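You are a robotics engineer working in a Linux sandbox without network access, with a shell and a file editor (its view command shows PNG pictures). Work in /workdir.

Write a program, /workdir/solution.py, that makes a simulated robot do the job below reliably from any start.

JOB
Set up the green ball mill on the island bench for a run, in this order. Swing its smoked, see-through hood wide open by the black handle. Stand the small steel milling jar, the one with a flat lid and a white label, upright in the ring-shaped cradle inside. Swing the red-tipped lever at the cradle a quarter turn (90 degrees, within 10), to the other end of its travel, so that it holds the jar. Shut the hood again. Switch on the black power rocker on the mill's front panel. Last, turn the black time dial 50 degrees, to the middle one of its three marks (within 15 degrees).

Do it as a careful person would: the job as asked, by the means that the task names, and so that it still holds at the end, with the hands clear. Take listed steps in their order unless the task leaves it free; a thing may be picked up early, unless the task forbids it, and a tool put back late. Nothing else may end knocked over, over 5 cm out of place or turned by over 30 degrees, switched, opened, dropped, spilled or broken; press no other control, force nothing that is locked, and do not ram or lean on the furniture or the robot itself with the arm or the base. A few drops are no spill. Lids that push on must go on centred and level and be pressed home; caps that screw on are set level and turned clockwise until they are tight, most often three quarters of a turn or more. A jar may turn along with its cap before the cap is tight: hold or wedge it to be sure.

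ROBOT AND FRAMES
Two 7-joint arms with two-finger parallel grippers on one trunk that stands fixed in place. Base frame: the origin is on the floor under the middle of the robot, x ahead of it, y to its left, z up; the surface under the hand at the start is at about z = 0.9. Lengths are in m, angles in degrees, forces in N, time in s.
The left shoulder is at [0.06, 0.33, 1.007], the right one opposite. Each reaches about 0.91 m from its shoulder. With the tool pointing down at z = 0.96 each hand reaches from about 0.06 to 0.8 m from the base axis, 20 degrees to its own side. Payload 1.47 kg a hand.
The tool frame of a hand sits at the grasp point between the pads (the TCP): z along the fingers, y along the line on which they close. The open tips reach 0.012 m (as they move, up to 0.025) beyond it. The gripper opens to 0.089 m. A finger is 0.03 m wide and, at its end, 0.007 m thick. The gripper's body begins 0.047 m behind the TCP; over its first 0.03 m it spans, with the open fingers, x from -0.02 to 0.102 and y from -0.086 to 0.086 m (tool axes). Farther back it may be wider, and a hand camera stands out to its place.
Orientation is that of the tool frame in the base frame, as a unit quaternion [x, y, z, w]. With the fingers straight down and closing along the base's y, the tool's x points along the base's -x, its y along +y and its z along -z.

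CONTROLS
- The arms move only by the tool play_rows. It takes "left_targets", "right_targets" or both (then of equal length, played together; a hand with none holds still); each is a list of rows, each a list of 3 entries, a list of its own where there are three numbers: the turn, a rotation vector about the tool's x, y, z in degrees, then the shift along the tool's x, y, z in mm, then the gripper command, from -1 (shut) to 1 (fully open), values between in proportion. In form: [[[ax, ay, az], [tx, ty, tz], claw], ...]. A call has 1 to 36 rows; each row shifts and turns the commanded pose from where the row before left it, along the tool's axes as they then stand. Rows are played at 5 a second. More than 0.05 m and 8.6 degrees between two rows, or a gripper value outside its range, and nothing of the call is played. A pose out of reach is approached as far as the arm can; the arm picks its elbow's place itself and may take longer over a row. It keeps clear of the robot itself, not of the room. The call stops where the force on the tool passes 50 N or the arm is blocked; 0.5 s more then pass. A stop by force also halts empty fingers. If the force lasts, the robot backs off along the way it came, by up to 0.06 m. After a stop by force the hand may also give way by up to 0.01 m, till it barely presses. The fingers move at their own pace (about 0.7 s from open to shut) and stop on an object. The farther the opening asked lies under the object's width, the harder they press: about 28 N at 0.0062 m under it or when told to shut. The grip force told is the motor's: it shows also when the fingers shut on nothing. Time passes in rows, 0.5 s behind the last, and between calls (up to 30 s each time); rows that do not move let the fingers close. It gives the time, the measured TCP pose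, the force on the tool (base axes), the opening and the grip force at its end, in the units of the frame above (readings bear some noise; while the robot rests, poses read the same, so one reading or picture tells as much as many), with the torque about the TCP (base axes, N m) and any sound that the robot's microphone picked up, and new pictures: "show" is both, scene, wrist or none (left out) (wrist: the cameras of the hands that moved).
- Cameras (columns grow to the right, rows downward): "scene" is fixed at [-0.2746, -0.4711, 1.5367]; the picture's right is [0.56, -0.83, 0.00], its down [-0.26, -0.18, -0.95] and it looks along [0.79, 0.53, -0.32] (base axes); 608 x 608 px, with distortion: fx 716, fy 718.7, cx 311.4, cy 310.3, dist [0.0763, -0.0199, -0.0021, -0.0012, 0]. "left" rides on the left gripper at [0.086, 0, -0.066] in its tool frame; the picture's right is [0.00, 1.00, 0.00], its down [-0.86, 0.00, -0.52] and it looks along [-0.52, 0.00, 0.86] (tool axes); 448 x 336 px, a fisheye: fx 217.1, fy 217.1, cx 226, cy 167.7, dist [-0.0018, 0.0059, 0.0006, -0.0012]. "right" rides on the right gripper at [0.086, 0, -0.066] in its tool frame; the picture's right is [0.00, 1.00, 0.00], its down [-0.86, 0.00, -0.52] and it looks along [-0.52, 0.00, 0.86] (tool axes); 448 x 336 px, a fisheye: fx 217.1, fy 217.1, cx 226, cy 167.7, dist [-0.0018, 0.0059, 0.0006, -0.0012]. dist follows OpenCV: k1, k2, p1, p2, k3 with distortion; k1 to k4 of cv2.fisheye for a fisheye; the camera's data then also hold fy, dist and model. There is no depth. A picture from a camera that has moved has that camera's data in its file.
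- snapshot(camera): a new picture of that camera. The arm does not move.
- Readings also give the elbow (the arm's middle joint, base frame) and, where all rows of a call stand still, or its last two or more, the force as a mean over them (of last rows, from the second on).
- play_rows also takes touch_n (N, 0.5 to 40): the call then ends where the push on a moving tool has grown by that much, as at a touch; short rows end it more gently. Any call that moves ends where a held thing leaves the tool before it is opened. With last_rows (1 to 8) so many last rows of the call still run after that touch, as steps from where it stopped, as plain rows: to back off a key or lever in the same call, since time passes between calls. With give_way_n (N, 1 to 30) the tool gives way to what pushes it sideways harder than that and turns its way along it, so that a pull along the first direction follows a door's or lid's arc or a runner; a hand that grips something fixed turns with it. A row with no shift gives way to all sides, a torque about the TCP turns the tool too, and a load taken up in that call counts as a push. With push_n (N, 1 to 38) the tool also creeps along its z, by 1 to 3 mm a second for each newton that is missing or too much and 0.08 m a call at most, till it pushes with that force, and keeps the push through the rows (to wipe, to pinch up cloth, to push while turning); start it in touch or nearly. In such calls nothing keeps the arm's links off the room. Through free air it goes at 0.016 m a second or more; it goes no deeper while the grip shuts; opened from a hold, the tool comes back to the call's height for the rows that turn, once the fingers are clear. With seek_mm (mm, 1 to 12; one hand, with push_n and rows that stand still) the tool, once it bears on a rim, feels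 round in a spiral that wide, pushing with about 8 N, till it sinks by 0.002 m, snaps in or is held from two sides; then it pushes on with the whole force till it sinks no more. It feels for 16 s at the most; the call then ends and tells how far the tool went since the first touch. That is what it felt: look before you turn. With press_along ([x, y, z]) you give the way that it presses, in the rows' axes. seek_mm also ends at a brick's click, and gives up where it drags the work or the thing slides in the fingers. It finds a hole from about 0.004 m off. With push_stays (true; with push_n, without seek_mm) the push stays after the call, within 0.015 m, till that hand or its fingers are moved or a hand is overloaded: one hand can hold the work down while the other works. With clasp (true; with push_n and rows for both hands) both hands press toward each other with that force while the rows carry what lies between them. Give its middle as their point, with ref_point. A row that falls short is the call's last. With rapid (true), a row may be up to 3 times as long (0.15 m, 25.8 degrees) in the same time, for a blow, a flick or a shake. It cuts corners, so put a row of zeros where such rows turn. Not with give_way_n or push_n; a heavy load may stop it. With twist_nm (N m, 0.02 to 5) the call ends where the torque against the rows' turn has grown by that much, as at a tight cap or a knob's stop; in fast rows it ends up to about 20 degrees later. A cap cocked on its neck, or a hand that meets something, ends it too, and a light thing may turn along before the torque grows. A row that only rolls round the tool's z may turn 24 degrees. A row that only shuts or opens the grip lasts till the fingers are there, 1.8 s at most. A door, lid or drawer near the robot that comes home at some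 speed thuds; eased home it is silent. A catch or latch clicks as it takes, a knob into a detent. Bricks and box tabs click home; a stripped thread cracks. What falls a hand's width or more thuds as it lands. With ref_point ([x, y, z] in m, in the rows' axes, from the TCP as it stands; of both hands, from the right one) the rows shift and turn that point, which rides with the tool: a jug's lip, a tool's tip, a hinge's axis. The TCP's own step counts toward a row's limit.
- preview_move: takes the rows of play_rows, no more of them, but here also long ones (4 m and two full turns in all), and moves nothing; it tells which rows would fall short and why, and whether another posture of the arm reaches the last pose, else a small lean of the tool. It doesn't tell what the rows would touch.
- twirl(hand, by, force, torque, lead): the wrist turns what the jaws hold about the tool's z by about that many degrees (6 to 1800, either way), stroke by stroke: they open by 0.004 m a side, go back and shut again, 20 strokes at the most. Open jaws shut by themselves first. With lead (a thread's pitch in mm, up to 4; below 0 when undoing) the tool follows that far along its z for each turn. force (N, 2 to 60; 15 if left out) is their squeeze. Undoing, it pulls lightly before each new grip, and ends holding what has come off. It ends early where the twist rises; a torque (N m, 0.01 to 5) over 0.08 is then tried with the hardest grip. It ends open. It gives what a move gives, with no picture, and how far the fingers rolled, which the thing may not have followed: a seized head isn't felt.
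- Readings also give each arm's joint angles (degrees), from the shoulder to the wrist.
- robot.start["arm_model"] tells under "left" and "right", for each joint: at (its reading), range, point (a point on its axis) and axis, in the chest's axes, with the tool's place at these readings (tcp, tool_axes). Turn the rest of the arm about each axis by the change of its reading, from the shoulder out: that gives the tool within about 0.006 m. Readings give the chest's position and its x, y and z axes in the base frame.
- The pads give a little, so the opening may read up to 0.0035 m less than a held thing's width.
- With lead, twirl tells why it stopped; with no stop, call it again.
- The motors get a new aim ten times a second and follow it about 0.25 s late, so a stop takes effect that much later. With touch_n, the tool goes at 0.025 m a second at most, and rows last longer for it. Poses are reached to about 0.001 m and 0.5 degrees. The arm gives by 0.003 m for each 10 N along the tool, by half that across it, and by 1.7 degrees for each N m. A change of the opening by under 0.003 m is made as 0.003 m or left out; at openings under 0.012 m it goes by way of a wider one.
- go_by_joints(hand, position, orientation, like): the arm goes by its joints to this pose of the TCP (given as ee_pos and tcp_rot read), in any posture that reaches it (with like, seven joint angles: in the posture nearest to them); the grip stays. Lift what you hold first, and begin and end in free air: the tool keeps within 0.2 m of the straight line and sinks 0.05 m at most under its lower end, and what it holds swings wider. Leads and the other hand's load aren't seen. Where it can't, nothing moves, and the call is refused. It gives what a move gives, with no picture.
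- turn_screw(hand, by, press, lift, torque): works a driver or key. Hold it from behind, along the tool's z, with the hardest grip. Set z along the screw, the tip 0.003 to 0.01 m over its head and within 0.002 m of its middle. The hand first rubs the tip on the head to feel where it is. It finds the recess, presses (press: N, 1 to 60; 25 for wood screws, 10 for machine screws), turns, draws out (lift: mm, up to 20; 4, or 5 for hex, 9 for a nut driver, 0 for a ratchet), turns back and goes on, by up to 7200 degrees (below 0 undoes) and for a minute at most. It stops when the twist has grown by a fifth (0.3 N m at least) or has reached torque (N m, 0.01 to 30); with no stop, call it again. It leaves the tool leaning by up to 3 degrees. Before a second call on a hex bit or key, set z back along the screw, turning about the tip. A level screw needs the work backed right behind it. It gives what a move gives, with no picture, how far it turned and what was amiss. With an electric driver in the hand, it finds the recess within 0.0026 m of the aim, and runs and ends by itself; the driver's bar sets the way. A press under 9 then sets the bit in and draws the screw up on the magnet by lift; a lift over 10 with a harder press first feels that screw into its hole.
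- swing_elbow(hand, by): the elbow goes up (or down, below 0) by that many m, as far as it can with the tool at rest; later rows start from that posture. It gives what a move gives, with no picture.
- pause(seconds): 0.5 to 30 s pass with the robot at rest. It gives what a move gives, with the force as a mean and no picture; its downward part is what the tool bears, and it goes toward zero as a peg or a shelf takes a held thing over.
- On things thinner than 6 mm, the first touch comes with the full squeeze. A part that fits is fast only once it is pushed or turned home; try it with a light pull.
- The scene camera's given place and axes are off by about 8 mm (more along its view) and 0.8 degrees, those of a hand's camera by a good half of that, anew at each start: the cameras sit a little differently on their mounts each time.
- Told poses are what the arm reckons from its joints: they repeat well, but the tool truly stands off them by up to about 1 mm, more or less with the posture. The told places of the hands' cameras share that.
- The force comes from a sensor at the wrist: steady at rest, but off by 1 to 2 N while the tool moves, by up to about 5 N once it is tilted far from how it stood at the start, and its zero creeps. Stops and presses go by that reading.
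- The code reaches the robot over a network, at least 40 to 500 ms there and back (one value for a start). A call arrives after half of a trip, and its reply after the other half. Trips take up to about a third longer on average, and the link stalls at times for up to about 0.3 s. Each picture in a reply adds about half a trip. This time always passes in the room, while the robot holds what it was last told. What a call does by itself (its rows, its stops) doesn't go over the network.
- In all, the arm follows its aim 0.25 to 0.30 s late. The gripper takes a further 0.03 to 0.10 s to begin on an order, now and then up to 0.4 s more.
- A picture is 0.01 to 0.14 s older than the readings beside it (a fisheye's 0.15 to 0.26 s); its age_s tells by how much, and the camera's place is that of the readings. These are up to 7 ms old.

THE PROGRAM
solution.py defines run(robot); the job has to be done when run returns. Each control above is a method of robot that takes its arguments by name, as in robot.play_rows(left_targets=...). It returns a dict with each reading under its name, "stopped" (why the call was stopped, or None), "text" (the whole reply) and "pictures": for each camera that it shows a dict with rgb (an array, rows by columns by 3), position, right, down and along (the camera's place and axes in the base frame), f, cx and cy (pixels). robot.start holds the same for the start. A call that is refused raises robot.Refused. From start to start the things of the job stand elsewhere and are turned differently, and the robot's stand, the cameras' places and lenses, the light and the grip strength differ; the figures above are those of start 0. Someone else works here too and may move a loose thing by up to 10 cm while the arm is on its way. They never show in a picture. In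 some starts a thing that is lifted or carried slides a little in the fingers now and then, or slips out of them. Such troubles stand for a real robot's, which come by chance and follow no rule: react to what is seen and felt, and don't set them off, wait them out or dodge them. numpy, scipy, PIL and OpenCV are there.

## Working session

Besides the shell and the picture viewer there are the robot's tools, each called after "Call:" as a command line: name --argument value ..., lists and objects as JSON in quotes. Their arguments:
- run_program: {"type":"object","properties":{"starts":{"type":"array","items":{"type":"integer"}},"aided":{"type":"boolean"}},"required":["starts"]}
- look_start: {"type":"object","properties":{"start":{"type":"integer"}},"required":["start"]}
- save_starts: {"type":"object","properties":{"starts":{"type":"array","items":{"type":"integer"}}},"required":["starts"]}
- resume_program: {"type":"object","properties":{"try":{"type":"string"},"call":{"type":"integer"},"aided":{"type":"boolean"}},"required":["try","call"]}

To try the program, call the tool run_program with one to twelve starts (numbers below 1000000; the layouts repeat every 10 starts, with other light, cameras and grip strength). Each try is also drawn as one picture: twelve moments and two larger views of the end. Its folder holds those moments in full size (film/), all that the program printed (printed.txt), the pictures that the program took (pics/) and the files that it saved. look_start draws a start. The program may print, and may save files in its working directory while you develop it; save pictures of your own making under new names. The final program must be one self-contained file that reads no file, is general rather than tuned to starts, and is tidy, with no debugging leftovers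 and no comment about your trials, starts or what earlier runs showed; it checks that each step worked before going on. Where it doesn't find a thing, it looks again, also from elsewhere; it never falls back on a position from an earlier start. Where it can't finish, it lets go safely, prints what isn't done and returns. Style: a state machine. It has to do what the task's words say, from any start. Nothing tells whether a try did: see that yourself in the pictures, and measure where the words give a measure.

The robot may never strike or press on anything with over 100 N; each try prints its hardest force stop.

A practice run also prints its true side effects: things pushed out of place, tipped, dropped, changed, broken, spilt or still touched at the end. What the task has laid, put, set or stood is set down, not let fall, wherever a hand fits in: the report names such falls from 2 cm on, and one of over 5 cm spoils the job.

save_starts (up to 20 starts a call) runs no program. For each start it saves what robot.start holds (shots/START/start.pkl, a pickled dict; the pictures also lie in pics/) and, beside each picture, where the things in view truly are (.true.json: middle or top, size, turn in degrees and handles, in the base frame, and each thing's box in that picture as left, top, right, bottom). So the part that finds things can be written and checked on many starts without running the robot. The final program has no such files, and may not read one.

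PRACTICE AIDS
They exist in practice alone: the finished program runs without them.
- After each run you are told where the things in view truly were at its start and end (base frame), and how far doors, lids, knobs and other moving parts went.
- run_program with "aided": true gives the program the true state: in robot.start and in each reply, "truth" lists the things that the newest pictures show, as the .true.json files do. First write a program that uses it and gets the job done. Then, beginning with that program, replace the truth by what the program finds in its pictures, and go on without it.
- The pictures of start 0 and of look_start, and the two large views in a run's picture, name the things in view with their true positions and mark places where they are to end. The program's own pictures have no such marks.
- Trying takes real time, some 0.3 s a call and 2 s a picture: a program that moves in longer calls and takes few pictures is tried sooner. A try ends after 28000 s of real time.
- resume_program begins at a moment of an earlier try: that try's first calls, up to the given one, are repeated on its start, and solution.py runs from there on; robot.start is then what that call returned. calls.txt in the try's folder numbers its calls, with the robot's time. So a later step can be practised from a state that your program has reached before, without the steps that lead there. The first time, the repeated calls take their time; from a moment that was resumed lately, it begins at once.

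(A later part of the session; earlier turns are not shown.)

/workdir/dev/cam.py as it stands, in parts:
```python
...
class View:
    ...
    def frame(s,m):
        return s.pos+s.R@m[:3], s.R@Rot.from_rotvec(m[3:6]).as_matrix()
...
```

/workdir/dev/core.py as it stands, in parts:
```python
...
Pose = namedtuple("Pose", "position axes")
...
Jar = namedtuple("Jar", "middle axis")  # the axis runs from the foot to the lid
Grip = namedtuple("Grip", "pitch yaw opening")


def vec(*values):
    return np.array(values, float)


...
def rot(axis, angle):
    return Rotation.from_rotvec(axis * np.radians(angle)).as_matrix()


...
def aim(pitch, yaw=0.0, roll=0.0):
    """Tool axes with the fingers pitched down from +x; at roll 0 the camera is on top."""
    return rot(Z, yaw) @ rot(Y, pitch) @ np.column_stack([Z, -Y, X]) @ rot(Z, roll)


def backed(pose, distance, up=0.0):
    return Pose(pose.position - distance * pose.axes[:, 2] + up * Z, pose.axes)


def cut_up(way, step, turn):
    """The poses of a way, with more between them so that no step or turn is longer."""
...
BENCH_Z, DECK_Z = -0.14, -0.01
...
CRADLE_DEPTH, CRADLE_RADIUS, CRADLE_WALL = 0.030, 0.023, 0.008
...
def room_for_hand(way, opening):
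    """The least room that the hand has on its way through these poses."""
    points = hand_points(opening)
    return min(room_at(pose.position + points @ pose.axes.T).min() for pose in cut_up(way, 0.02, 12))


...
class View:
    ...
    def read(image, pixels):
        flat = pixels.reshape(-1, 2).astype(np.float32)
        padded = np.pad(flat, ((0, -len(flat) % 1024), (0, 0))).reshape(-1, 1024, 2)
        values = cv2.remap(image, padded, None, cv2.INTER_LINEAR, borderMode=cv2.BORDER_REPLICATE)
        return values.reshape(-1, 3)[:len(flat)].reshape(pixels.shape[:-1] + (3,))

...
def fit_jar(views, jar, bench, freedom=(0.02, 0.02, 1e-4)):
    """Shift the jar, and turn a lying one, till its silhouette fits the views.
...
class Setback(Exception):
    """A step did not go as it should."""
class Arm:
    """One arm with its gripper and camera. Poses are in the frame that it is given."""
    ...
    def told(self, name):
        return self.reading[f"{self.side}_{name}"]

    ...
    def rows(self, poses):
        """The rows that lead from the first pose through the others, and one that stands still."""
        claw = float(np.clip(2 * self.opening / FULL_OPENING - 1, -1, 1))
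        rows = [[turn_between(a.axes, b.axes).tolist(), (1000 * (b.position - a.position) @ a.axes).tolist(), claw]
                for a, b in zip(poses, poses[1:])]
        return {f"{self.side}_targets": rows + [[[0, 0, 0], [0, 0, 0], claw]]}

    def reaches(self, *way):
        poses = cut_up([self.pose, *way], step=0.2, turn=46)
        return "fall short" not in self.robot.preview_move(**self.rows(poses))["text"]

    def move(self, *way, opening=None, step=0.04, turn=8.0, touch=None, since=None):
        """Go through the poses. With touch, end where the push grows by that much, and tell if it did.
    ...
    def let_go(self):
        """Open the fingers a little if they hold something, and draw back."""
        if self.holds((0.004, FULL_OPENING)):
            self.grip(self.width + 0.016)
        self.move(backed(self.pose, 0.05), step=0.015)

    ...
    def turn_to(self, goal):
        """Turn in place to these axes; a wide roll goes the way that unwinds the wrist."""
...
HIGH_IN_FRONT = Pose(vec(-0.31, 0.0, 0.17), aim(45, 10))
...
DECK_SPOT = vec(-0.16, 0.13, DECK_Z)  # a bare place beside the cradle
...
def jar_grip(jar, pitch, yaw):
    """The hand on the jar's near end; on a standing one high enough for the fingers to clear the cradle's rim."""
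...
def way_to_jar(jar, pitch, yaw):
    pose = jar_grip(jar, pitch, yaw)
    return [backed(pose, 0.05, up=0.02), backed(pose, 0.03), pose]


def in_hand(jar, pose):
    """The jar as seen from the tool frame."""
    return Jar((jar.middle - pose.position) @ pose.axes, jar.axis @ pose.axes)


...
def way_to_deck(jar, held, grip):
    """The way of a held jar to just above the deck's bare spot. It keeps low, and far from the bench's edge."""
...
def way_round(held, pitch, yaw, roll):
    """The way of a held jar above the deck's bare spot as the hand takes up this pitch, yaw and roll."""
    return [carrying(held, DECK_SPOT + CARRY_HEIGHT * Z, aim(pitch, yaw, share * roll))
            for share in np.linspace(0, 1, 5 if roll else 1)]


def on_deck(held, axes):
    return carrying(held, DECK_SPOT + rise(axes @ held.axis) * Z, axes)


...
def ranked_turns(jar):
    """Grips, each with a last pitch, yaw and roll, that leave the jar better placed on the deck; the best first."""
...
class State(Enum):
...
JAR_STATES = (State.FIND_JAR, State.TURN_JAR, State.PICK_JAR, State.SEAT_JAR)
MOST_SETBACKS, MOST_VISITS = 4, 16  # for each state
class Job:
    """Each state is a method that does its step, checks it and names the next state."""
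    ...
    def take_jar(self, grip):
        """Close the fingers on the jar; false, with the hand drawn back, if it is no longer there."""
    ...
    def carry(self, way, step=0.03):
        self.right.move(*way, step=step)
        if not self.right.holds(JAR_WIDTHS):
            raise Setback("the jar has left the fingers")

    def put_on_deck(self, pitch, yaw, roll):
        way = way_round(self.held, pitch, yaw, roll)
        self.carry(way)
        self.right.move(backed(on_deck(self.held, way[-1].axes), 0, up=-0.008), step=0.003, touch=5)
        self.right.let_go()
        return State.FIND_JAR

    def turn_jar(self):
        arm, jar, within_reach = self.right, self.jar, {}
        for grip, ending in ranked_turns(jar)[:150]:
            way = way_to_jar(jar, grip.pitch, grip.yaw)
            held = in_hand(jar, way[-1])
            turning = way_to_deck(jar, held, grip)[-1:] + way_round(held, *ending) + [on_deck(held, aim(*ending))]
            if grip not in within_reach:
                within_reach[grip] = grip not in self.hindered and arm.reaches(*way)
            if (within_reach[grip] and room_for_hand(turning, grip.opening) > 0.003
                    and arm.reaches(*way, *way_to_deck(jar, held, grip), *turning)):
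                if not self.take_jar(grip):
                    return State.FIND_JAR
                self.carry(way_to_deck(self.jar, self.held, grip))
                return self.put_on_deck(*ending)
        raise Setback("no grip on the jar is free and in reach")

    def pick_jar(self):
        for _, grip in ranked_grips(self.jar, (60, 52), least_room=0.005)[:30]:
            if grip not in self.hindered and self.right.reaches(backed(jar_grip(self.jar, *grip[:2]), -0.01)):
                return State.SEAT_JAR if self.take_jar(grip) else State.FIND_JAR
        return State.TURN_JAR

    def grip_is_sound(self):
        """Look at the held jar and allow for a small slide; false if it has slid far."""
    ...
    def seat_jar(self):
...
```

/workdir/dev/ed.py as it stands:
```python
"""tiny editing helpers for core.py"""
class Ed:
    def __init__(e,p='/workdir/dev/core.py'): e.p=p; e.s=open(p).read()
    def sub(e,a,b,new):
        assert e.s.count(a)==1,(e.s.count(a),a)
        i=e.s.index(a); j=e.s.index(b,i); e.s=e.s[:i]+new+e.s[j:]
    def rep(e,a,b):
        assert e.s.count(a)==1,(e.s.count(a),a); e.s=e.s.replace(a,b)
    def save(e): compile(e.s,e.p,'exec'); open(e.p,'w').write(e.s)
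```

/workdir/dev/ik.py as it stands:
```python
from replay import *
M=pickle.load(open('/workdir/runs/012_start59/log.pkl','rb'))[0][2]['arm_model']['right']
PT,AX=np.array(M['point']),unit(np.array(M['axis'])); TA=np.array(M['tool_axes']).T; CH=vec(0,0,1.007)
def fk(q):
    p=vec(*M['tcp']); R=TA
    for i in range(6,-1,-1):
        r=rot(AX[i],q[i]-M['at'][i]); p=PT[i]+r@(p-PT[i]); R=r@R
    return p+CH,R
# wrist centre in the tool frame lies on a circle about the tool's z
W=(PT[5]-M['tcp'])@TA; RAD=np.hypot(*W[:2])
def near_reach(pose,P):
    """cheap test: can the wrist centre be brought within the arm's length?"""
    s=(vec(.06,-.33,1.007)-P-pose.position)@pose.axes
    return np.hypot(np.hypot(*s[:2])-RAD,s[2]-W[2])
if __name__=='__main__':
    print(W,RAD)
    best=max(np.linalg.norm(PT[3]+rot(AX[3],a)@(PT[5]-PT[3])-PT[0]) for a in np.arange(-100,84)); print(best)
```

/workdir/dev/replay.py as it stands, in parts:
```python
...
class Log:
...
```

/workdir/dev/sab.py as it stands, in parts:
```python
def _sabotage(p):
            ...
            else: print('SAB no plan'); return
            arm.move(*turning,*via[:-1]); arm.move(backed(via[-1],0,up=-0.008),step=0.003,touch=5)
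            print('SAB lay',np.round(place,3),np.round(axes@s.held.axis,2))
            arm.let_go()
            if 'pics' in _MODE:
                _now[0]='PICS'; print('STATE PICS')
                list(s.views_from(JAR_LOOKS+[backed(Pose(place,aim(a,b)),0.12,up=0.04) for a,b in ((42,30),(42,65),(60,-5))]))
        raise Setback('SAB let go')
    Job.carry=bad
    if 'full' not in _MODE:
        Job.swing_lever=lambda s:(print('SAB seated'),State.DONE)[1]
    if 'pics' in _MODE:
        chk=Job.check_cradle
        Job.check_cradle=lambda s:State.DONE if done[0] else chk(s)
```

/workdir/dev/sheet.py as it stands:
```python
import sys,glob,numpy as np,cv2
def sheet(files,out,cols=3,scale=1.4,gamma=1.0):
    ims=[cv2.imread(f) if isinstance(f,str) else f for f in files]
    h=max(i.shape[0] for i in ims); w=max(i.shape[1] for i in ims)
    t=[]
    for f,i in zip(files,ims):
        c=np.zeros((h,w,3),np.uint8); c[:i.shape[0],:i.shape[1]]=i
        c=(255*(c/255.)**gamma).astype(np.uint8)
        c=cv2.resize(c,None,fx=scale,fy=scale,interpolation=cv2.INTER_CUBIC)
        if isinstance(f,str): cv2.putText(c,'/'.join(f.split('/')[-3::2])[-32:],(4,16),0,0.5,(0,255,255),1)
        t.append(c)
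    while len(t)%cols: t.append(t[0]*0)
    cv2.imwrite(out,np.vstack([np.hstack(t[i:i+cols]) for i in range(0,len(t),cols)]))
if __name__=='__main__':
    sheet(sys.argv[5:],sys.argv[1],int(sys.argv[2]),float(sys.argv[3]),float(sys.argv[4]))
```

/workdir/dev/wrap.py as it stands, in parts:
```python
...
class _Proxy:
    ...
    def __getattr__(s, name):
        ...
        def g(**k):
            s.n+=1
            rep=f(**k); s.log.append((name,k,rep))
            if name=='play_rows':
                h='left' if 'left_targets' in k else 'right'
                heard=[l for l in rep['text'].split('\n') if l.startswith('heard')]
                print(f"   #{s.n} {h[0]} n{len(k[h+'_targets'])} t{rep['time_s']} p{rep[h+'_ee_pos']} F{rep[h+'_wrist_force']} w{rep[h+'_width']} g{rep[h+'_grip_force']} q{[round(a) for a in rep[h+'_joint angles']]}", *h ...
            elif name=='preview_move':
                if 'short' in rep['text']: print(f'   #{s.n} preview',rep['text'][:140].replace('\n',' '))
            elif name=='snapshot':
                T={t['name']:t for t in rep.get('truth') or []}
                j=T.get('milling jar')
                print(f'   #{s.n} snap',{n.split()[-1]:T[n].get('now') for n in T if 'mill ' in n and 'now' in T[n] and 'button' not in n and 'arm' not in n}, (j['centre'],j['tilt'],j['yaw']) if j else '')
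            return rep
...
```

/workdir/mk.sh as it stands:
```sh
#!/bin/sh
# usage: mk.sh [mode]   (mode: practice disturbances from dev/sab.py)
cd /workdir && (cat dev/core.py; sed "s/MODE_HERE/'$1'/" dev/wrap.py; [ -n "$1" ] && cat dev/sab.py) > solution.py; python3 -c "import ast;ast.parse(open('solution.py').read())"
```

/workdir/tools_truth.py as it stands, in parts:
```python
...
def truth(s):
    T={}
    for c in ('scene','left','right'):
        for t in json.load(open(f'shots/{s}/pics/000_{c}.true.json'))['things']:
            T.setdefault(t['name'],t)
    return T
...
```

View /workdir/v/close.png

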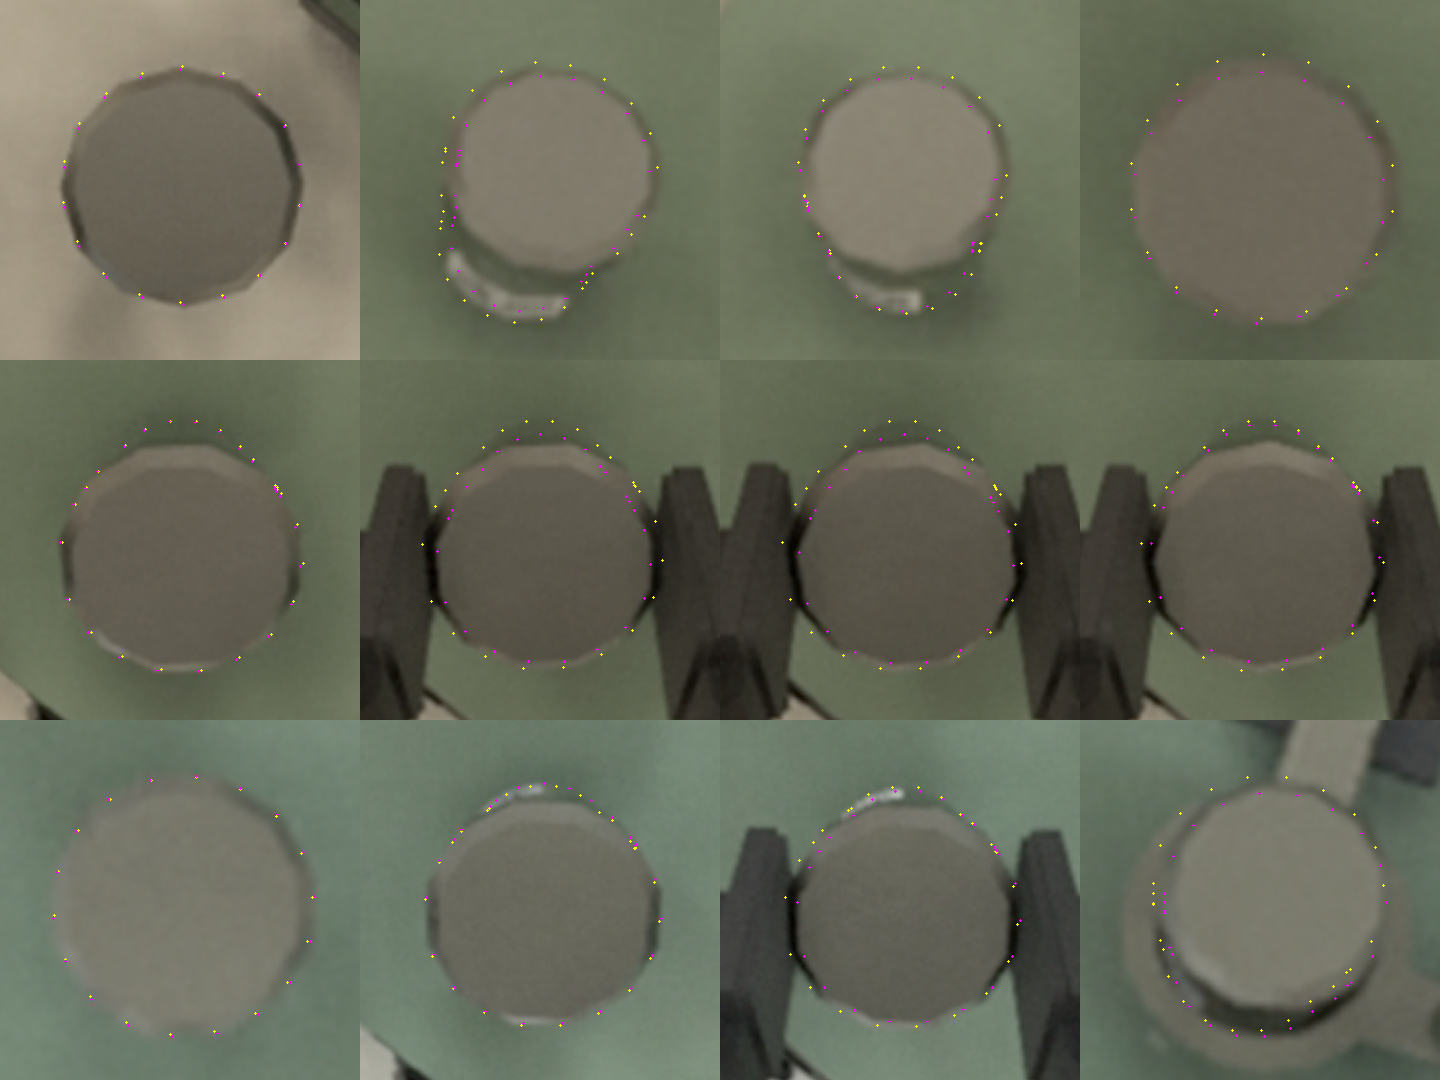

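```bash
cd /workdir && cat > dev/t28.py <<'E'
from replay import *
import os
for d in sorted(glob.glob('runs/0*_start*')):
    if not os.path.exists(d+'/log.pkl'): continue
    try: L=Log(d,fit=False)
    except Exception as e: continue
    prev=None
    for n in L.R:
        j=L.truth[n].get('milling jar'); v=L.views[n]
        if not j: continue
        loc=(vec(*j['centre'])-v.tool.position)@v.tool.axes
        if np.linalg.norm(loc)<0.06:
            if 0.034<v.opening<0.05 and prev is not None:
                print(d[5:],n,'moved in hand (base axes, mm)',(1000*v.tool.axes@(loc-prev)).round(1),'tool',(1000*(loc-prev)).round(1),'tilt',j['tilt'],'w',v.opening)
            else: prev=loc
E
python3 dev/t28.py; grep -h "left the tool" runs/*/dev.txt | grep '#' | cut -c1-150
```

```text
007_start3 46 moved in hand (base axes, mm) [-1.1  0.3 -0.6] tool [-0.6 -1.1  0.4] tilt 0 w 0.0432
007_start7 46 moved in hand (base axes, mm) [-1.1  0.8  0.3] tool [ 0.2 -1.3 -0.2] tilt 0 w 0.0435
008_start20 46 moved in hand (base axes, mm) [-1.1  0.3  0.4] tool [-0.  -1.1 -0.5] tilt 0 w 0.0437
008_start21 46 moved in hand (base axes, mm) [-0.5  0.4 -0.1] tool [-0.  -0.6  0.1] tilt 0 w 0.0439
008_start22 58 moved in hand (base axes, mm) [ 0.3 -0.3  0.5] tool [ 0.2  0.4 -0.5] tilt 0 w 0.0432
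008_start24 58 moved in hand (base axes, mm) [ 1.1 -0.2 -0.9] tool [-0.1  1.   1. ] tilt 0 w 0.044
008_start25 46 moved in hand (base axes, mm) [-0.6  0.4  0.5] tool [ 0.3 -0.7 -0.4] tilt 1 w 0.0433
008_start26 46 moved in hand (base axes, mm) [ 0.6 -0.7 -3.2] tool [-1.9  0.8  2.6] tilt 0 w 0.0432
008_start29 46 moved in hand (base axes, mm) [ 1.6 -1.7 -0.5] tool [-0.9  2.2  0.1] tilt 0 w 0.0435
010_start32 52 moved in hand (base axes, mm) [-0.7  1.3 -0.3] tool [ 0.2 -1.4  0.5] tilt 1 w 0.044
010_start35 46 moved in hand (base axes, mm) [-1.3  1.1 -0.5] tool [-0.4 -1.7  0.3] tilt 1 w 0.0435
010_start37 46 moved in hand (base axes, mm) [ 2.6 -2.9 -0.3] tool [-0.3  3.8  0.2] tilt 0 w 0.0439
010_start38 58 moved in hand (base axes, mm) [-0.2 -0.2 -0.8] tool [-0.7 -0.   0.5] tilt 0 w 0.0432
011_start40 78 moved in hand (base axes, mm) [ 0.8 -0.8 -0.2] tool [-0.1  1.1  0.2] tilt 0 w 0.0432
011_start40 134 moved in hand (base axes, mm) [ 0.6 -0.9 -0.5] tool [-0.5  1.1  0.3] tilt 1 w 0.0439
011_start42 75 moved in hand (base axes, mm) [ 0.6 -0.5 -1. ] tool [-0.4  0.8  0.8] tilt 0 w 0.0436
011_start44 75 moved in hand (base axes, mm) [ 0.9 -0.5 -0. ] tool [0.2 1.  0.2] tilt 0 w 0.0439
012_start53 46 moved in hand (base axes, mm) [-0.7 -0.4 -5. ] tool [-4.1 -0.2  2.9] tilt 0 w 0.0432
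013_start40 46 moved in hand (base axes, mm) [-0.5 -0.1  0.3] tool [-0.2 -0.3 -0.5] tilt 0 w 0.0436
013_start50 46 moved in hand (base axes, mm) [0.2 0.2 0.3] tool [ 0.4  0.  -0.1] tilt 0 w 0.0435
013_start59 46 moved in hand (base axes, mm) [-0.1 -0.1  0.1] tool [-0.1 -0.1 -0.1] tilt 0 w 0.0439
015_start61 46 moved in hand (base axes, mm) [-0.3 -2.4 -1.5] tool [-2.4  1.5 -0.3] tilt 1 w 0.0435
015_start63 93 moved in hand (base axes, mm) [ 0.7 -0.4 -0.6] tool [-0.2  0.8  0.6] tilt 0 w 0.0441
015_start63 111 moved in hand (base axes, mm) [-0.1  0.8 -0.4] tool [ 0.2 -0.6  0.6] tilt 0 w 0.0437
015_start63 129 moved in hand (base axes, mm) [-0.1  0.3 -0.3] tool [-0.  -0.2  0.3] tilt 1 w 0.0433
015_start63 147 moved in hand (base axes, mm) [ 1.7 -0.1  0.1] tool [1.  1.3 0.5] tilt 0 w 0.0437
015_start63 165 moved in hand (base axes, mm) [-0.9  0.7  0.5] tool [ 0.1 -1.1 -0.5] tilt 0 w 0.0441
015_start63 183 moved in hand (base axes, mm) [ 0.6 -0.4  0.5] tool [ 0.4  0.7 -0.4] tilt 1 w 0.0437
015_start63 295 moved in hand (base axes, mm) [ 0.  -0.4 -0.2] tool [-0.4  0.3  0. ] tilt 0 w 0.0433
015_start63 313 moved in hand (base axes, mm) [0.5 0.4 0.1] tool [0.5 0.1 0.2] tilt 1 w 0.0437
015_start63 331 moved in hand (base axes, mm) [ 1.6 -0.7  0.4] tool [ 0.7  1.6 -0. ] tilt 0 w 0.0441
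015_start64 95 moved in hand (base axes, mm) [ 0.1  1.3 -0.7] tool [ 0.5 -0.9  1.1] tilt 0 w 0.044
   #79 r n9 t121.2 p[0.5992, -0.0339, 1.1499] F[-0.4, -0.7, -0.1] w0.0 g20.7 q[-35, 46, 94, 78, -34, 75, -27] row 5 (right hand): the held thing left 
   #48 r n30 t89.3 p[0.5438, 0.0202, 1.0961] F[0.3, -0.2, 0.1] w0.0 g15.5 q[-22, -8, 57, 120, -6, 20, 136] row 19 (right hand): the held thing left th
   #50 r n7 t84.8 p[0.5993, -0.0584, 1.1492] F[-0.4, -0.5, -0.1] w0.0 g13.7 q[-41, 41, 91, 81, -26, 72, -32] row 5 (right hand): the held thing left t
   #45 r n17 t83.3 p[0.472, 0.0683, 1.1134] F[-0.2, 0.4, 0.2] w0.0 g22.3 q[8, -12, 34, 124, 12, 22, -6] row 15 (right hand): the held thing left the t
```

```bash
cd /workdir && sed -n '60,72p' runs/015_start62/calls.txt | cut -c1-160; cat dev/core.py > solution.py; cat >> solution.py <<'E'

def run(robot):
    arm=Arm(robot,'right'); arm.frame=vec(.672,-.09,1.04,0); arm.opening=0.06
    print(arm.told('joint angles'))
    r=robot.preview_move(**arm.rows([arm.pose,backed(arm.pose,0,up=0.04)])); print(r['text'])
    r=robot.preview_move(**arm.rows(cut_up([arm.pose,backed(arm.pose,-0.02)],.2,46))); print(r['text'])
    goal=Pose(HIGH_IN_FRONT.position+arm.frame[:3],HIGH_IN_FRONT.axes)
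    r=robot.go_by_joints(hand='right',position=goal.position.tolist(),orientation=Rotation.from_matrix(goal.axes).as_quat().tolist(),like=[1,-32,25,132,13,30,0])
    print(r['text'])
E
```

```text
60 105.0 s play_rows
61 105.2 s snapshot
62 107.3 s play_rows
63 113.1 s play_rows
64 120.1 s play_rows
65 122.7 s play_rows
66 124.1 s play_rows
67 126.0 s play_rows
68 126.3 s preview_move
69 127.2 s play_rows
70 128.4 s play_rows
71 128.7 s preview_move
72 129.7 s play_rows
```

Call:
resume_program --try "runs/015_start62" --call 67

```text
start 62: the program ran to its end; ended at 131 s after 3 calls; force stops 0; side effects: none; picture: runs/016_start62/film.png
truly, at the start (base frame, m): mill hood middle [0.562, -0.09, 1.103], turned to -0.0 degrees (shut 0.0, open 80.0); milling jar middle [0.333, 0.063, 0.929], turned 78.0 degrees; ball mill power switch middle [0.406, 0.01, 0.987], turned to -7.0 degrees (shut -7.0, open 7.0); ball mill time dial middle [0.4, -0.2, 0.984], turned to -0.0 degrees (shut 0.0, open 100.0); pellet press pump handle middle [0.469, 0.27, 1.182], turned to -0.0 degrees (shut 0.0, open 30.0); ball mill start button middle [0.408, -0.262, 0.986], slid to -0.0 (shut 0.0, open 0.003); pellet press release valve middle [0.406, 0.35, 0.957], turned to 90.0 degrees (shut 0.0, open 90.0); powder vial middle [0.31, -0.402, 0.93], turned -90.0 degrees; pellet press ram middle [0.55, 0.41, 1.016], slid to -0.0 (shut 0.0, open 0.012); stirring rod middle [0.29, 0.35, 0.903], turned -88.0 degrees; micro spatula middle [0.31, -0.174, 0.901], turned -84.0 degrees; balance pan middle [0.546, -0.57, 0.993], turned -90.0 degrees; pellet die middle [0.32, 0.6, 0.935], turned -90.0 degrees; lab balance tare button middle [0.426, -0.63, 0.961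], slid to -0.0 (shut 0.0, open 0.002); lab balance side door middle [0.545, -0.671, 1.092], slid to 0.0 (shut 0.0, open 0.108)
truly, at the end (base frame, m): mill hood middle [0.715, -0.09, 1.159], turned to 80.0 degrees (shut 0.0, open 80.0); milling jar middle [0.524, 0.046, 1.059], turned 167.0 degrees; mill cradle top [0.55, -0.09, 1.044], turned -90.0 degrees; mill jar clamp middle [0.526, -0.14, 1.111], turned to 0.0 degrees (shut 0.0, open 90.0); ball mill power switch middle [0.406, 0.01, 0.987], turned to -7.0 degrees (shut -7.0, open 7.0); ball mill time dial middle [0.4, -0.2, 0.984], turned to -0.0 degrees (shut 0.0, open 100.0); mill arm middle [0.558, -0.098, 1.052], slid to 0.0 (shut -0.008, open 0.008); ball mill start button middle [0.408, -0.262, 0.986], slid to -0.0 (shut 0.0, open 0.003); micro spatula middle [0.31, -0.174, 0.901], turned -84.0 degrees; pellet press pump handle middle [0.469, 0.27, 1.182], turned to -0.0 degrees (shut 0.0, open 30.0); powder vial middle [0.31, -0.402, 0.93], turned -90.0 degrees; pellet press release valve middle [0.406, 0.35, 0.957], turned to 90.0 degrees (shut 0.0, open 90.0); pellet die middle [0.32, 0.6, 0.935], turned -90.0 degrees; stirring rod middle [0.29, 0.35, 0.903], turned -88.0 degrees; pellet press ram middle [0.55, 0.41, 1.016], slid to -0.0 (shut 0.0, open 0.012)
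truly, parts that move: mill hood turns from 0 (shut) to 80 (open) degrees: -0 at the start, -0 to 80 on the way, 80 at the end; ball mill power switch turns from -7 (shut) to 7 (open) degrees: -7 at the start, -7 to -7 on the way, -7 at the end; ball mill time dial turns from 0 (shut) to 100 (open) degrees: -0 at the start, -0 to -0 on the way, -0 at the end; pellet press pump handle turns from 0 (shut) to 30 (open) degrees: -0 at the start, -0 to -0 on the way, -0 at the end; ball mill start button slides from 0 (shut) to 3 (open) mm: -0 at the start, -0 to -0 on the way, -0 at the end; pellet press release valve turns from 0 (shut) to 90 (open) degrees: 90 at the start, 90 to 90 on the way, 90 at the end; pellet press ram slides from 0 (shut) to 12 (open) mm: -0 at the start, -0 to -0 on the way, -0 at the end; lab balance tare button slides from 0 (shut) to 2 (open) mm: -0 at the start, -0 to -0 on the way, -0 at the end
[-117.8, -50.5, 95.1, 34.4, -119.3, -93.6, 1.9]
right hand would fall short: row 1 (row 1: joint 6 at its end (1 is at the shoulder); short by 0.038 m and 1.0 degrees; another posture of the arm reaches the last pose)
every row is in reach
time_s: 131.1
left_ee_pos: [0.2395, 0.4603, 1.3296]
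left_tcp_rot: [1.0, -0.001, -0.002, -0.001]
left_wrist_force: [0.0, -0.3, 0.3]
left_wrist_torque: [0.04, 0.0, -0.01]
left_width: 0.0887
left_grip_force: 0.0
left_joint angles: [5.8, -25.9, -19.0, 72.5, -11.2, 131.8, -19.0]
left_elbow: [-0.0211, 0.355, 1.2921]
right_ee_pos: [0.3615, -0.09, 1.2095]
right_tcp_rot: [0.92, 0.08, 0.383, -0.033]
right_wrist_force: [0.7, -0.4, -0.5]
right_wrist_torque: [-0.01, 0.0, 0.13]
right_width: 0.0597
right_grip_force: 0.1
right_joint angles: [11.4, -49.7, 24.6, 132.0, 1.2, 52.6, 24.8]
right_elbow: [-0.1329, -0.3469, 1.233]
chest position: [-0.0001, -0.0, 1.0069]
chest axes: [[1.0, 0.0, 0.0], [0.0, 1.0, 0.0], [0.0, 0.0, 1.0]]
```

View /workdir/runs/016_start62/film.png

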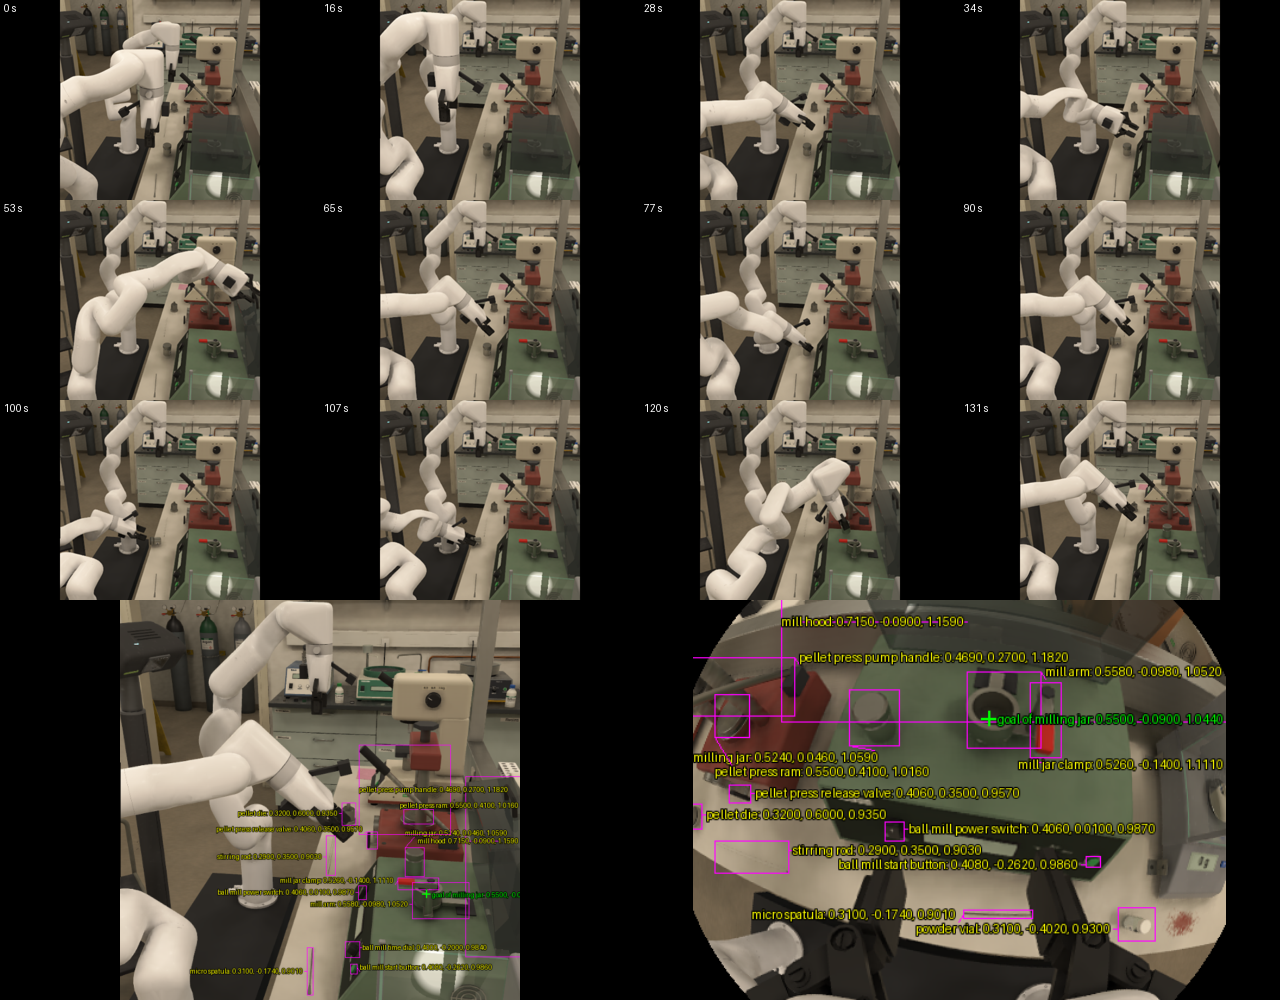

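```bash
cd /workdir; python3 - <<'E'
import sys; sys.path.insert(0,'dev')
from ik import *
print(M['range'])
a=vec(-117.8, -50.5, 95.1, 34.4, -119.3, -93.6, 1.9); b=vec(11.4, -49.7, 24.6, 132.0, 1.2, 52.6, 24.8)
P=vec(.672,-.09,1.04)
for s in np.linspace(0,1,11):
    p,R=fk(a+s*(b-a)); print((p-P).round(3),R[:,2].round(2),round(room_for_hand([Pose(p-P,R)],0.06),3))
E
```

```text
[[-175.0, 175.0], [-116.0, 118.0], [-175.0, 175.0], [-3.0, 181.0], [-175.0, 175.0], [-95.0, 178.0], [-175.0, 175.0]]
[-0.188  0.118  0.093] [ 0.4   0.15 -0.9 ] 0.046
[-0.201  0.221  0.117] [ 0.5   0.42 -0.75] 0.074
[-0.229  0.307  0.171] [ 0.56  0.65 -0.51] -0.004
[-0.267  0.36   0.252] [ 0.59  0.78 -0.21] -0.015
[-0.304  0.368  0.346] [0.63 0.77 0.1 ] 0.037
[-0.329  0.327  0.43 ] [0.69 0.64 0.34] 0.095
[-0.332  0.249  0.481] [0.8  0.42 0.43] 0.124
[-0.315  0.155  0.479] [0.92 0.21 0.33] 0.166
[-0.29   0.072  0.418] [1.   0.08 0.05] 0.206
[-0.28   0.02   0.306] [ 0.94  0.06 -0.33] 0.192
[-0.311 -0.     0.169] [ 0.7   0.12 -0.71] 0.093
```

```bash
cd /workdir && cp dev/core.py dev/core_v3.py && python3 - <<'E'
import sys; sys.path.insert(0,'dev')
from ed import Ed
e=Ed()
e.sub('    def grip_is_sound(self):','    def seat_jar(self):','')
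e.rep('''        if not self.grip_is_sound():
            return self.put_on_deck(pitch, 45, 0)
''','')
e.rep('CRADLE_DEPTH + 0.014)','CRADLE_DEPTH + 0.018)')
e.rep('''seat.position[2] > 0.018:
            self.carry([above, beside], step=0.02)
            return self.put_on_deck(pitch, 45, 0)
''','''seat.position[2] > CRADLE_DEPTH - 0.007:
            self.carry([above, beside], step=0.02)
            self.put_on_deck(pitch, 45, 0)
            return State.CHECK_CRADLE
''')
e.rep('''        self.right.let_go()
        return State.FIND_JAR
''','''        self.right.let_go()
''')
e.rep('''                return self.put_on_deck(*ending)
''','''                self.put_on_deck(*ending)
                return State.UNWIND_ARM
''')
e.rep('def fit_jar(views, jar, bench, freedom=(0.02, 0.02, 1e-4)):','def fit_jar(views, jar, bench):')
e.rep('np.zeros(4), np.r_[freedom, 1.5]','np.zeros(4), vec(0.02, 0.02, 1e-4, 1.5)')
e.rep('0.05 * fit[0].axis[2]','0.06 * fit[0].axis[2]')
e.rep('''    OPEN_HOOD = "open the hood"
''','''    OPEN_HOOD = "open the hood"
    UNWIND_ARM = "give the arm its usual posture back"
''')
e.rep('''        if arm.pose.axes[2, 0] < 0:
            arm.move(backed(arm.pose, 0, up=0.04))
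            arm.turn_to(aim(55, 25))
''','')
e.rep('''    def check_cradle(self):
''','''    def unwind_arm(self):
        arm = self.right
        for pose in (backed(arm.pose, 0, up=0.04), Pose(HIGH_IN_FRONT.position, arm.pose.axes)):
            if room_for_hand([arm.pose, pose], arm.opening) > 0 and arm.reaches(pose):
                arm.move(pose)
        try:
            arm.go_by_joints(HIGH_IN_FRONT, like=self.posture)
        except self.robot.Refused:
            arm.turn_to(HIGH_IN_FRONT.axes)
        return State.CHECK_CRADLE

    def check_cradle(self):
''')
e.rep('''    def grip(self, opening):
''','''    def go_by_joints(self, goal, like):
        axes = rot(Z, self.frame[3])
        self.reading = self.robot.go_by_joints(
            hand=self.side, position=(self.frame[:3] + axes @ goal.position).tolist(),
            orientation=Rotation.from_matrix(axes @ goal.axes).as_quat().tolist(), like=list(like))
        if self.reading["stopped"]:
            raise Setback(self.reading["stopped"])

    def grip(self, opening):
''')
e.rep('''    """A step did not go as it should."""
''','''    """A step did not go as it should."""


class FellShort(Setback):
    """An arm did not get to its pose."""
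''')
e.rep('raise Setback(f"the {self.side} arm fell short of its pose")','raise FellShort(f"the {self.side} arm fell short of its pose")')
e.rep('''        self.bench = self.cradle = self.jar = self.grip = self.held = None
''','''        self.posture = self.bench = self.cradle = self.jar = self.grip = self.held = None
''')
e.rep('''            raise Setback("no front panel is seen")
''','''            raise Setback("no front panel is seen")
        self.posture = arm.told("joint angles")
''')
e.rep('''                if self.setbacks[state] >= MOST_SETBACKS:
                    break
                state = State.CHECK_CRADLE if state in JAR_STATES else state
''','''                if self.setbacks[state] >= (MOST_JAR_SETBACKS if state in JAR_STATES else MOST_SETBACKS):
                    break
                if state in JAR_STATES:
                    twisted = state is State.TURN_JAR or isinstance(why, FellShort)
                    state = State.UNWIND_ARM if twisted else State.CHECK_CRADLE
''')
e.rep('JAR_STATES = (State.FIND_JAR,','JAR_STATES = (State.CHECK_CRADLE, State.FIND_JAR,')
e.rep('MOST_SETBACKS, MOST_VISITS = 4, 16','MOST_SETBACKS, MOST_JAR_SETBACKS, MOST_VISITS = 4, 6, 24')
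e.save()
E
grep -n "Could not turn" -B12 runs/015_start63/dev.txt | cut -c1-170
cat > dev/t29.py <<'E'
from replay import *
for jar in (Jar(DECK_SPOT+0.029*Z,-Z),Jar(vec(-.35,.15,BENCH_Z+.029),-Z)):
    R=ranked_turns(jar); ok=[]
    for i,(grip,ending) in enumerate(R):
        held=in_hand(jar,jar_grip(jar,grip.pitch,grip.yaw))
        turning = way_to_deck(jar, held, grip)[-1:] + way_round(held, *ending) + [on_deck(held, aim(*ending))]
        if room_for_hand(turning,grip.opening)>0.003: ok.append((i,grip,ending,(aim(*ending)@held.axis).round(1)))
        if len(ok)>4: break
    print(len(R),*ok,sep='\n')
E
python3 dev/t29.py
```

```text
288-   #260 preview right hand would fall short: row 10, 11, 12, 13, 14, 15, 16 (row 10: the arm is stretched; short by 0.001 m and 7.0 degrees; no clear postur
289-   #261 preview right hand would fall short: row 10, 11, 13, 14, 15, 16 (row 10: the arm is stretched; short by 0.001 m and 5.0 degrees; no clear posture re
290-   #262 preview right hand would fall short: row 10, 11, 12, 13, 14, 15, 16 (row 10: the arm is stretched; short by 0.001 m and 7.0 degrees; no clear postur
291-   #263 preview right hand would fall short: row 10, 11, 12, 13, 14, 15, 16 (row 10: the arm is stretched; short by 0.001 m and 7.0 degrees; no clear postur
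292-   #265 preview right hand would fall short: row 12, 13, 15, 16, 17, 18 (row 12: the arm is stretched; short by 0.003 m and 4.0 degrees; no clear posture re
293-   #267 preview right hand would fall short: row 10, 11, 12, 13, 14, 15, 16 (row 10: the arm is stretched; short by 0.001 m and 7.0 degrees; no clear postur
294-   #268 preview right hand would fall short: row 10, 11, 12, 13, 14, 15, 16 (row 10: the arm is stretched; short by 0.001 m and 7.0 degrees; no clear postur
295-   #269 preview right hand would fall short: row 10, 11, 12, 13, 14, 15, 16 (row 10: the arm is stretched; short by 0.001 m and 7.0 degrees; no clear postur
296-   #270 preview right hand would fall short: row 10, 11, 12, 13, 14, 15, 16 (row 10: the arm is stretched; short by 0.001 m and 7.0 degrees; no clear postur
297-   #272 preview right hand would fall short: row 10, 11, 12, 13, 14, 15, 16 (row 10: the arm is stretched; short by 0.001 m and 7.0 degrees; no clear postur
298-   #273 preview right hand would fall short: row 10, 11, 12, 13, 14, 15, 16 (row 10: the arm is stretched; short by 0.001 m and 7.0 degrees; no clear postur
299-   #274 preview right hand would fall short: row 12, 13, 15, 16, 17, 18 (row 12: the arm is stretched; short by 0.002 m and 4.0 degrees; no clear posture re
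300:Could not turn the jar upright: no grip on the jar is free and in reach
2600
(61, Grip(pitch=25, yaw=np.int64(20), opening=0.078), (65, -60, 180), array([ 0.5, -0.9, -0. ]))
(63, Grip(pitch=25, yaw=np.int64(30), opening=0.078), (65, -60, 180), array([ 0.5, -0.9, -0. ]))
(65, Grip(pitch=25, yaw=np.int64(25), opening=0.078), (65, -60, 180), array([ 0.5, -0.9, -0. ]))
(69, Grip(pitch=25, yaw=np.int64(15), opening=0.078), (65, -60, 180), array([ 0.5, -0.9, -0. ]))
(75, Grip(pitch=25, yaw=np.int64(10), opening=0.078), (65, -60, 180), array([ 0.5, -0.9, -0. ]))
3870
(59, Grip(pitch=25, yaw=np.int64(40), opening=0.078), (65, -60, 180), array([ 0.5, -0.9, -0. ]))
(66, Grip(pitch=25, yaw=np.int64(35), opening=0.078), (65, -60, 180), array([ 0.5, -0.9, -0. ]))
(67, Grip(pitch=25, yaw=np.int64(45), opening=0.078), (65, -60, 180), array([ 0.5, -0.9, -0. ]))
(73, Grip(pitch=25, yaw=np.int64(30), opening=0.078), (65, -60, 180), array([ 0.5, -0.9, -0. ]))
(75, Grip(pitch=25, yaw=np.int64(50), opening=0.078), (65, -60, 180), array([ 0.5, -0.9, -0. ]))
```

```bash
cd /workdir && python3 - <<'E'
import sys; sys.path.insert(0,'dev')
from ed import Ed
e=Ed()
e.sub('    def turn_jar(self):','    def pick_jar(self):','''    def turn_jar(self):
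        arm, jar, ruled_out = self.right, self.jar, set(self.hindered)
        for grip, ending in ranked_turns(jar):
            if grip in ruled_out or ending in ruled_out:
                continue
            way = way_to_jar(jar, grip.pitch, grip.yaw)
            held = in_hand(jar, way[-1])
            way += way_to_deck(jar, held, grip)
            turning = way_round(held, *ending) + [on_deck(held, aim(*ending))]
            if room_for_hand(way[-1:] + turning, grip.opening) < 0.003:
                ruled_out.add(ending)
            elif not arm.reaches(*way):
                ruled_out.add(grip)
            elif not arm.reaches(*way, *turning):
                ruled_out.add(ending)
            else:
                if self.take_jar(grip):
                    self.carry(way_to_deck(self.jar, self.held, grip))
                    self.put_on_deck(*ending)
                return State.UNWIND_ARM
        raise Setback("no grip on the jar is free and in reach")

''')
e.rep('''Grip = namedtuple("Grip", "pitch yaw opening")
''','''Grip = namedtuple("Grip", "pitch yaw opening")
''')
e.save()
s=open('dev/sab.py').read()
s=s.replace("""    Job.carry=bad
""","""    Job.carry=bad
    if 'wrong' in _MODE:
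        tj=Job.turn_jar; once=[0]
        def wrong(s):
            if not once[0]: once[0]=1; s.jar=Jar(s.jar.middle,-s.jar.axis); print('SAB wrong way')
            return tj(s)
        Job.turn_jar=wrong
""")
open('dev/sab.py','w').write(s)
s=open('dev/wrap.py').read()
s=s.replace("""            elif name=='preview_move':""","""            elif name=='go_by_joints':
                print(f"   #{s.n} joints t{rep['time_s']} q{[round(a) for a in rep['right_joint angles']]}",rep['stopped'] or '')
            elif name=='preview_move':""")
open('dev/wrap.py','w').write(s)
E
./mk.sh laybench
```

```text
(no output)
```

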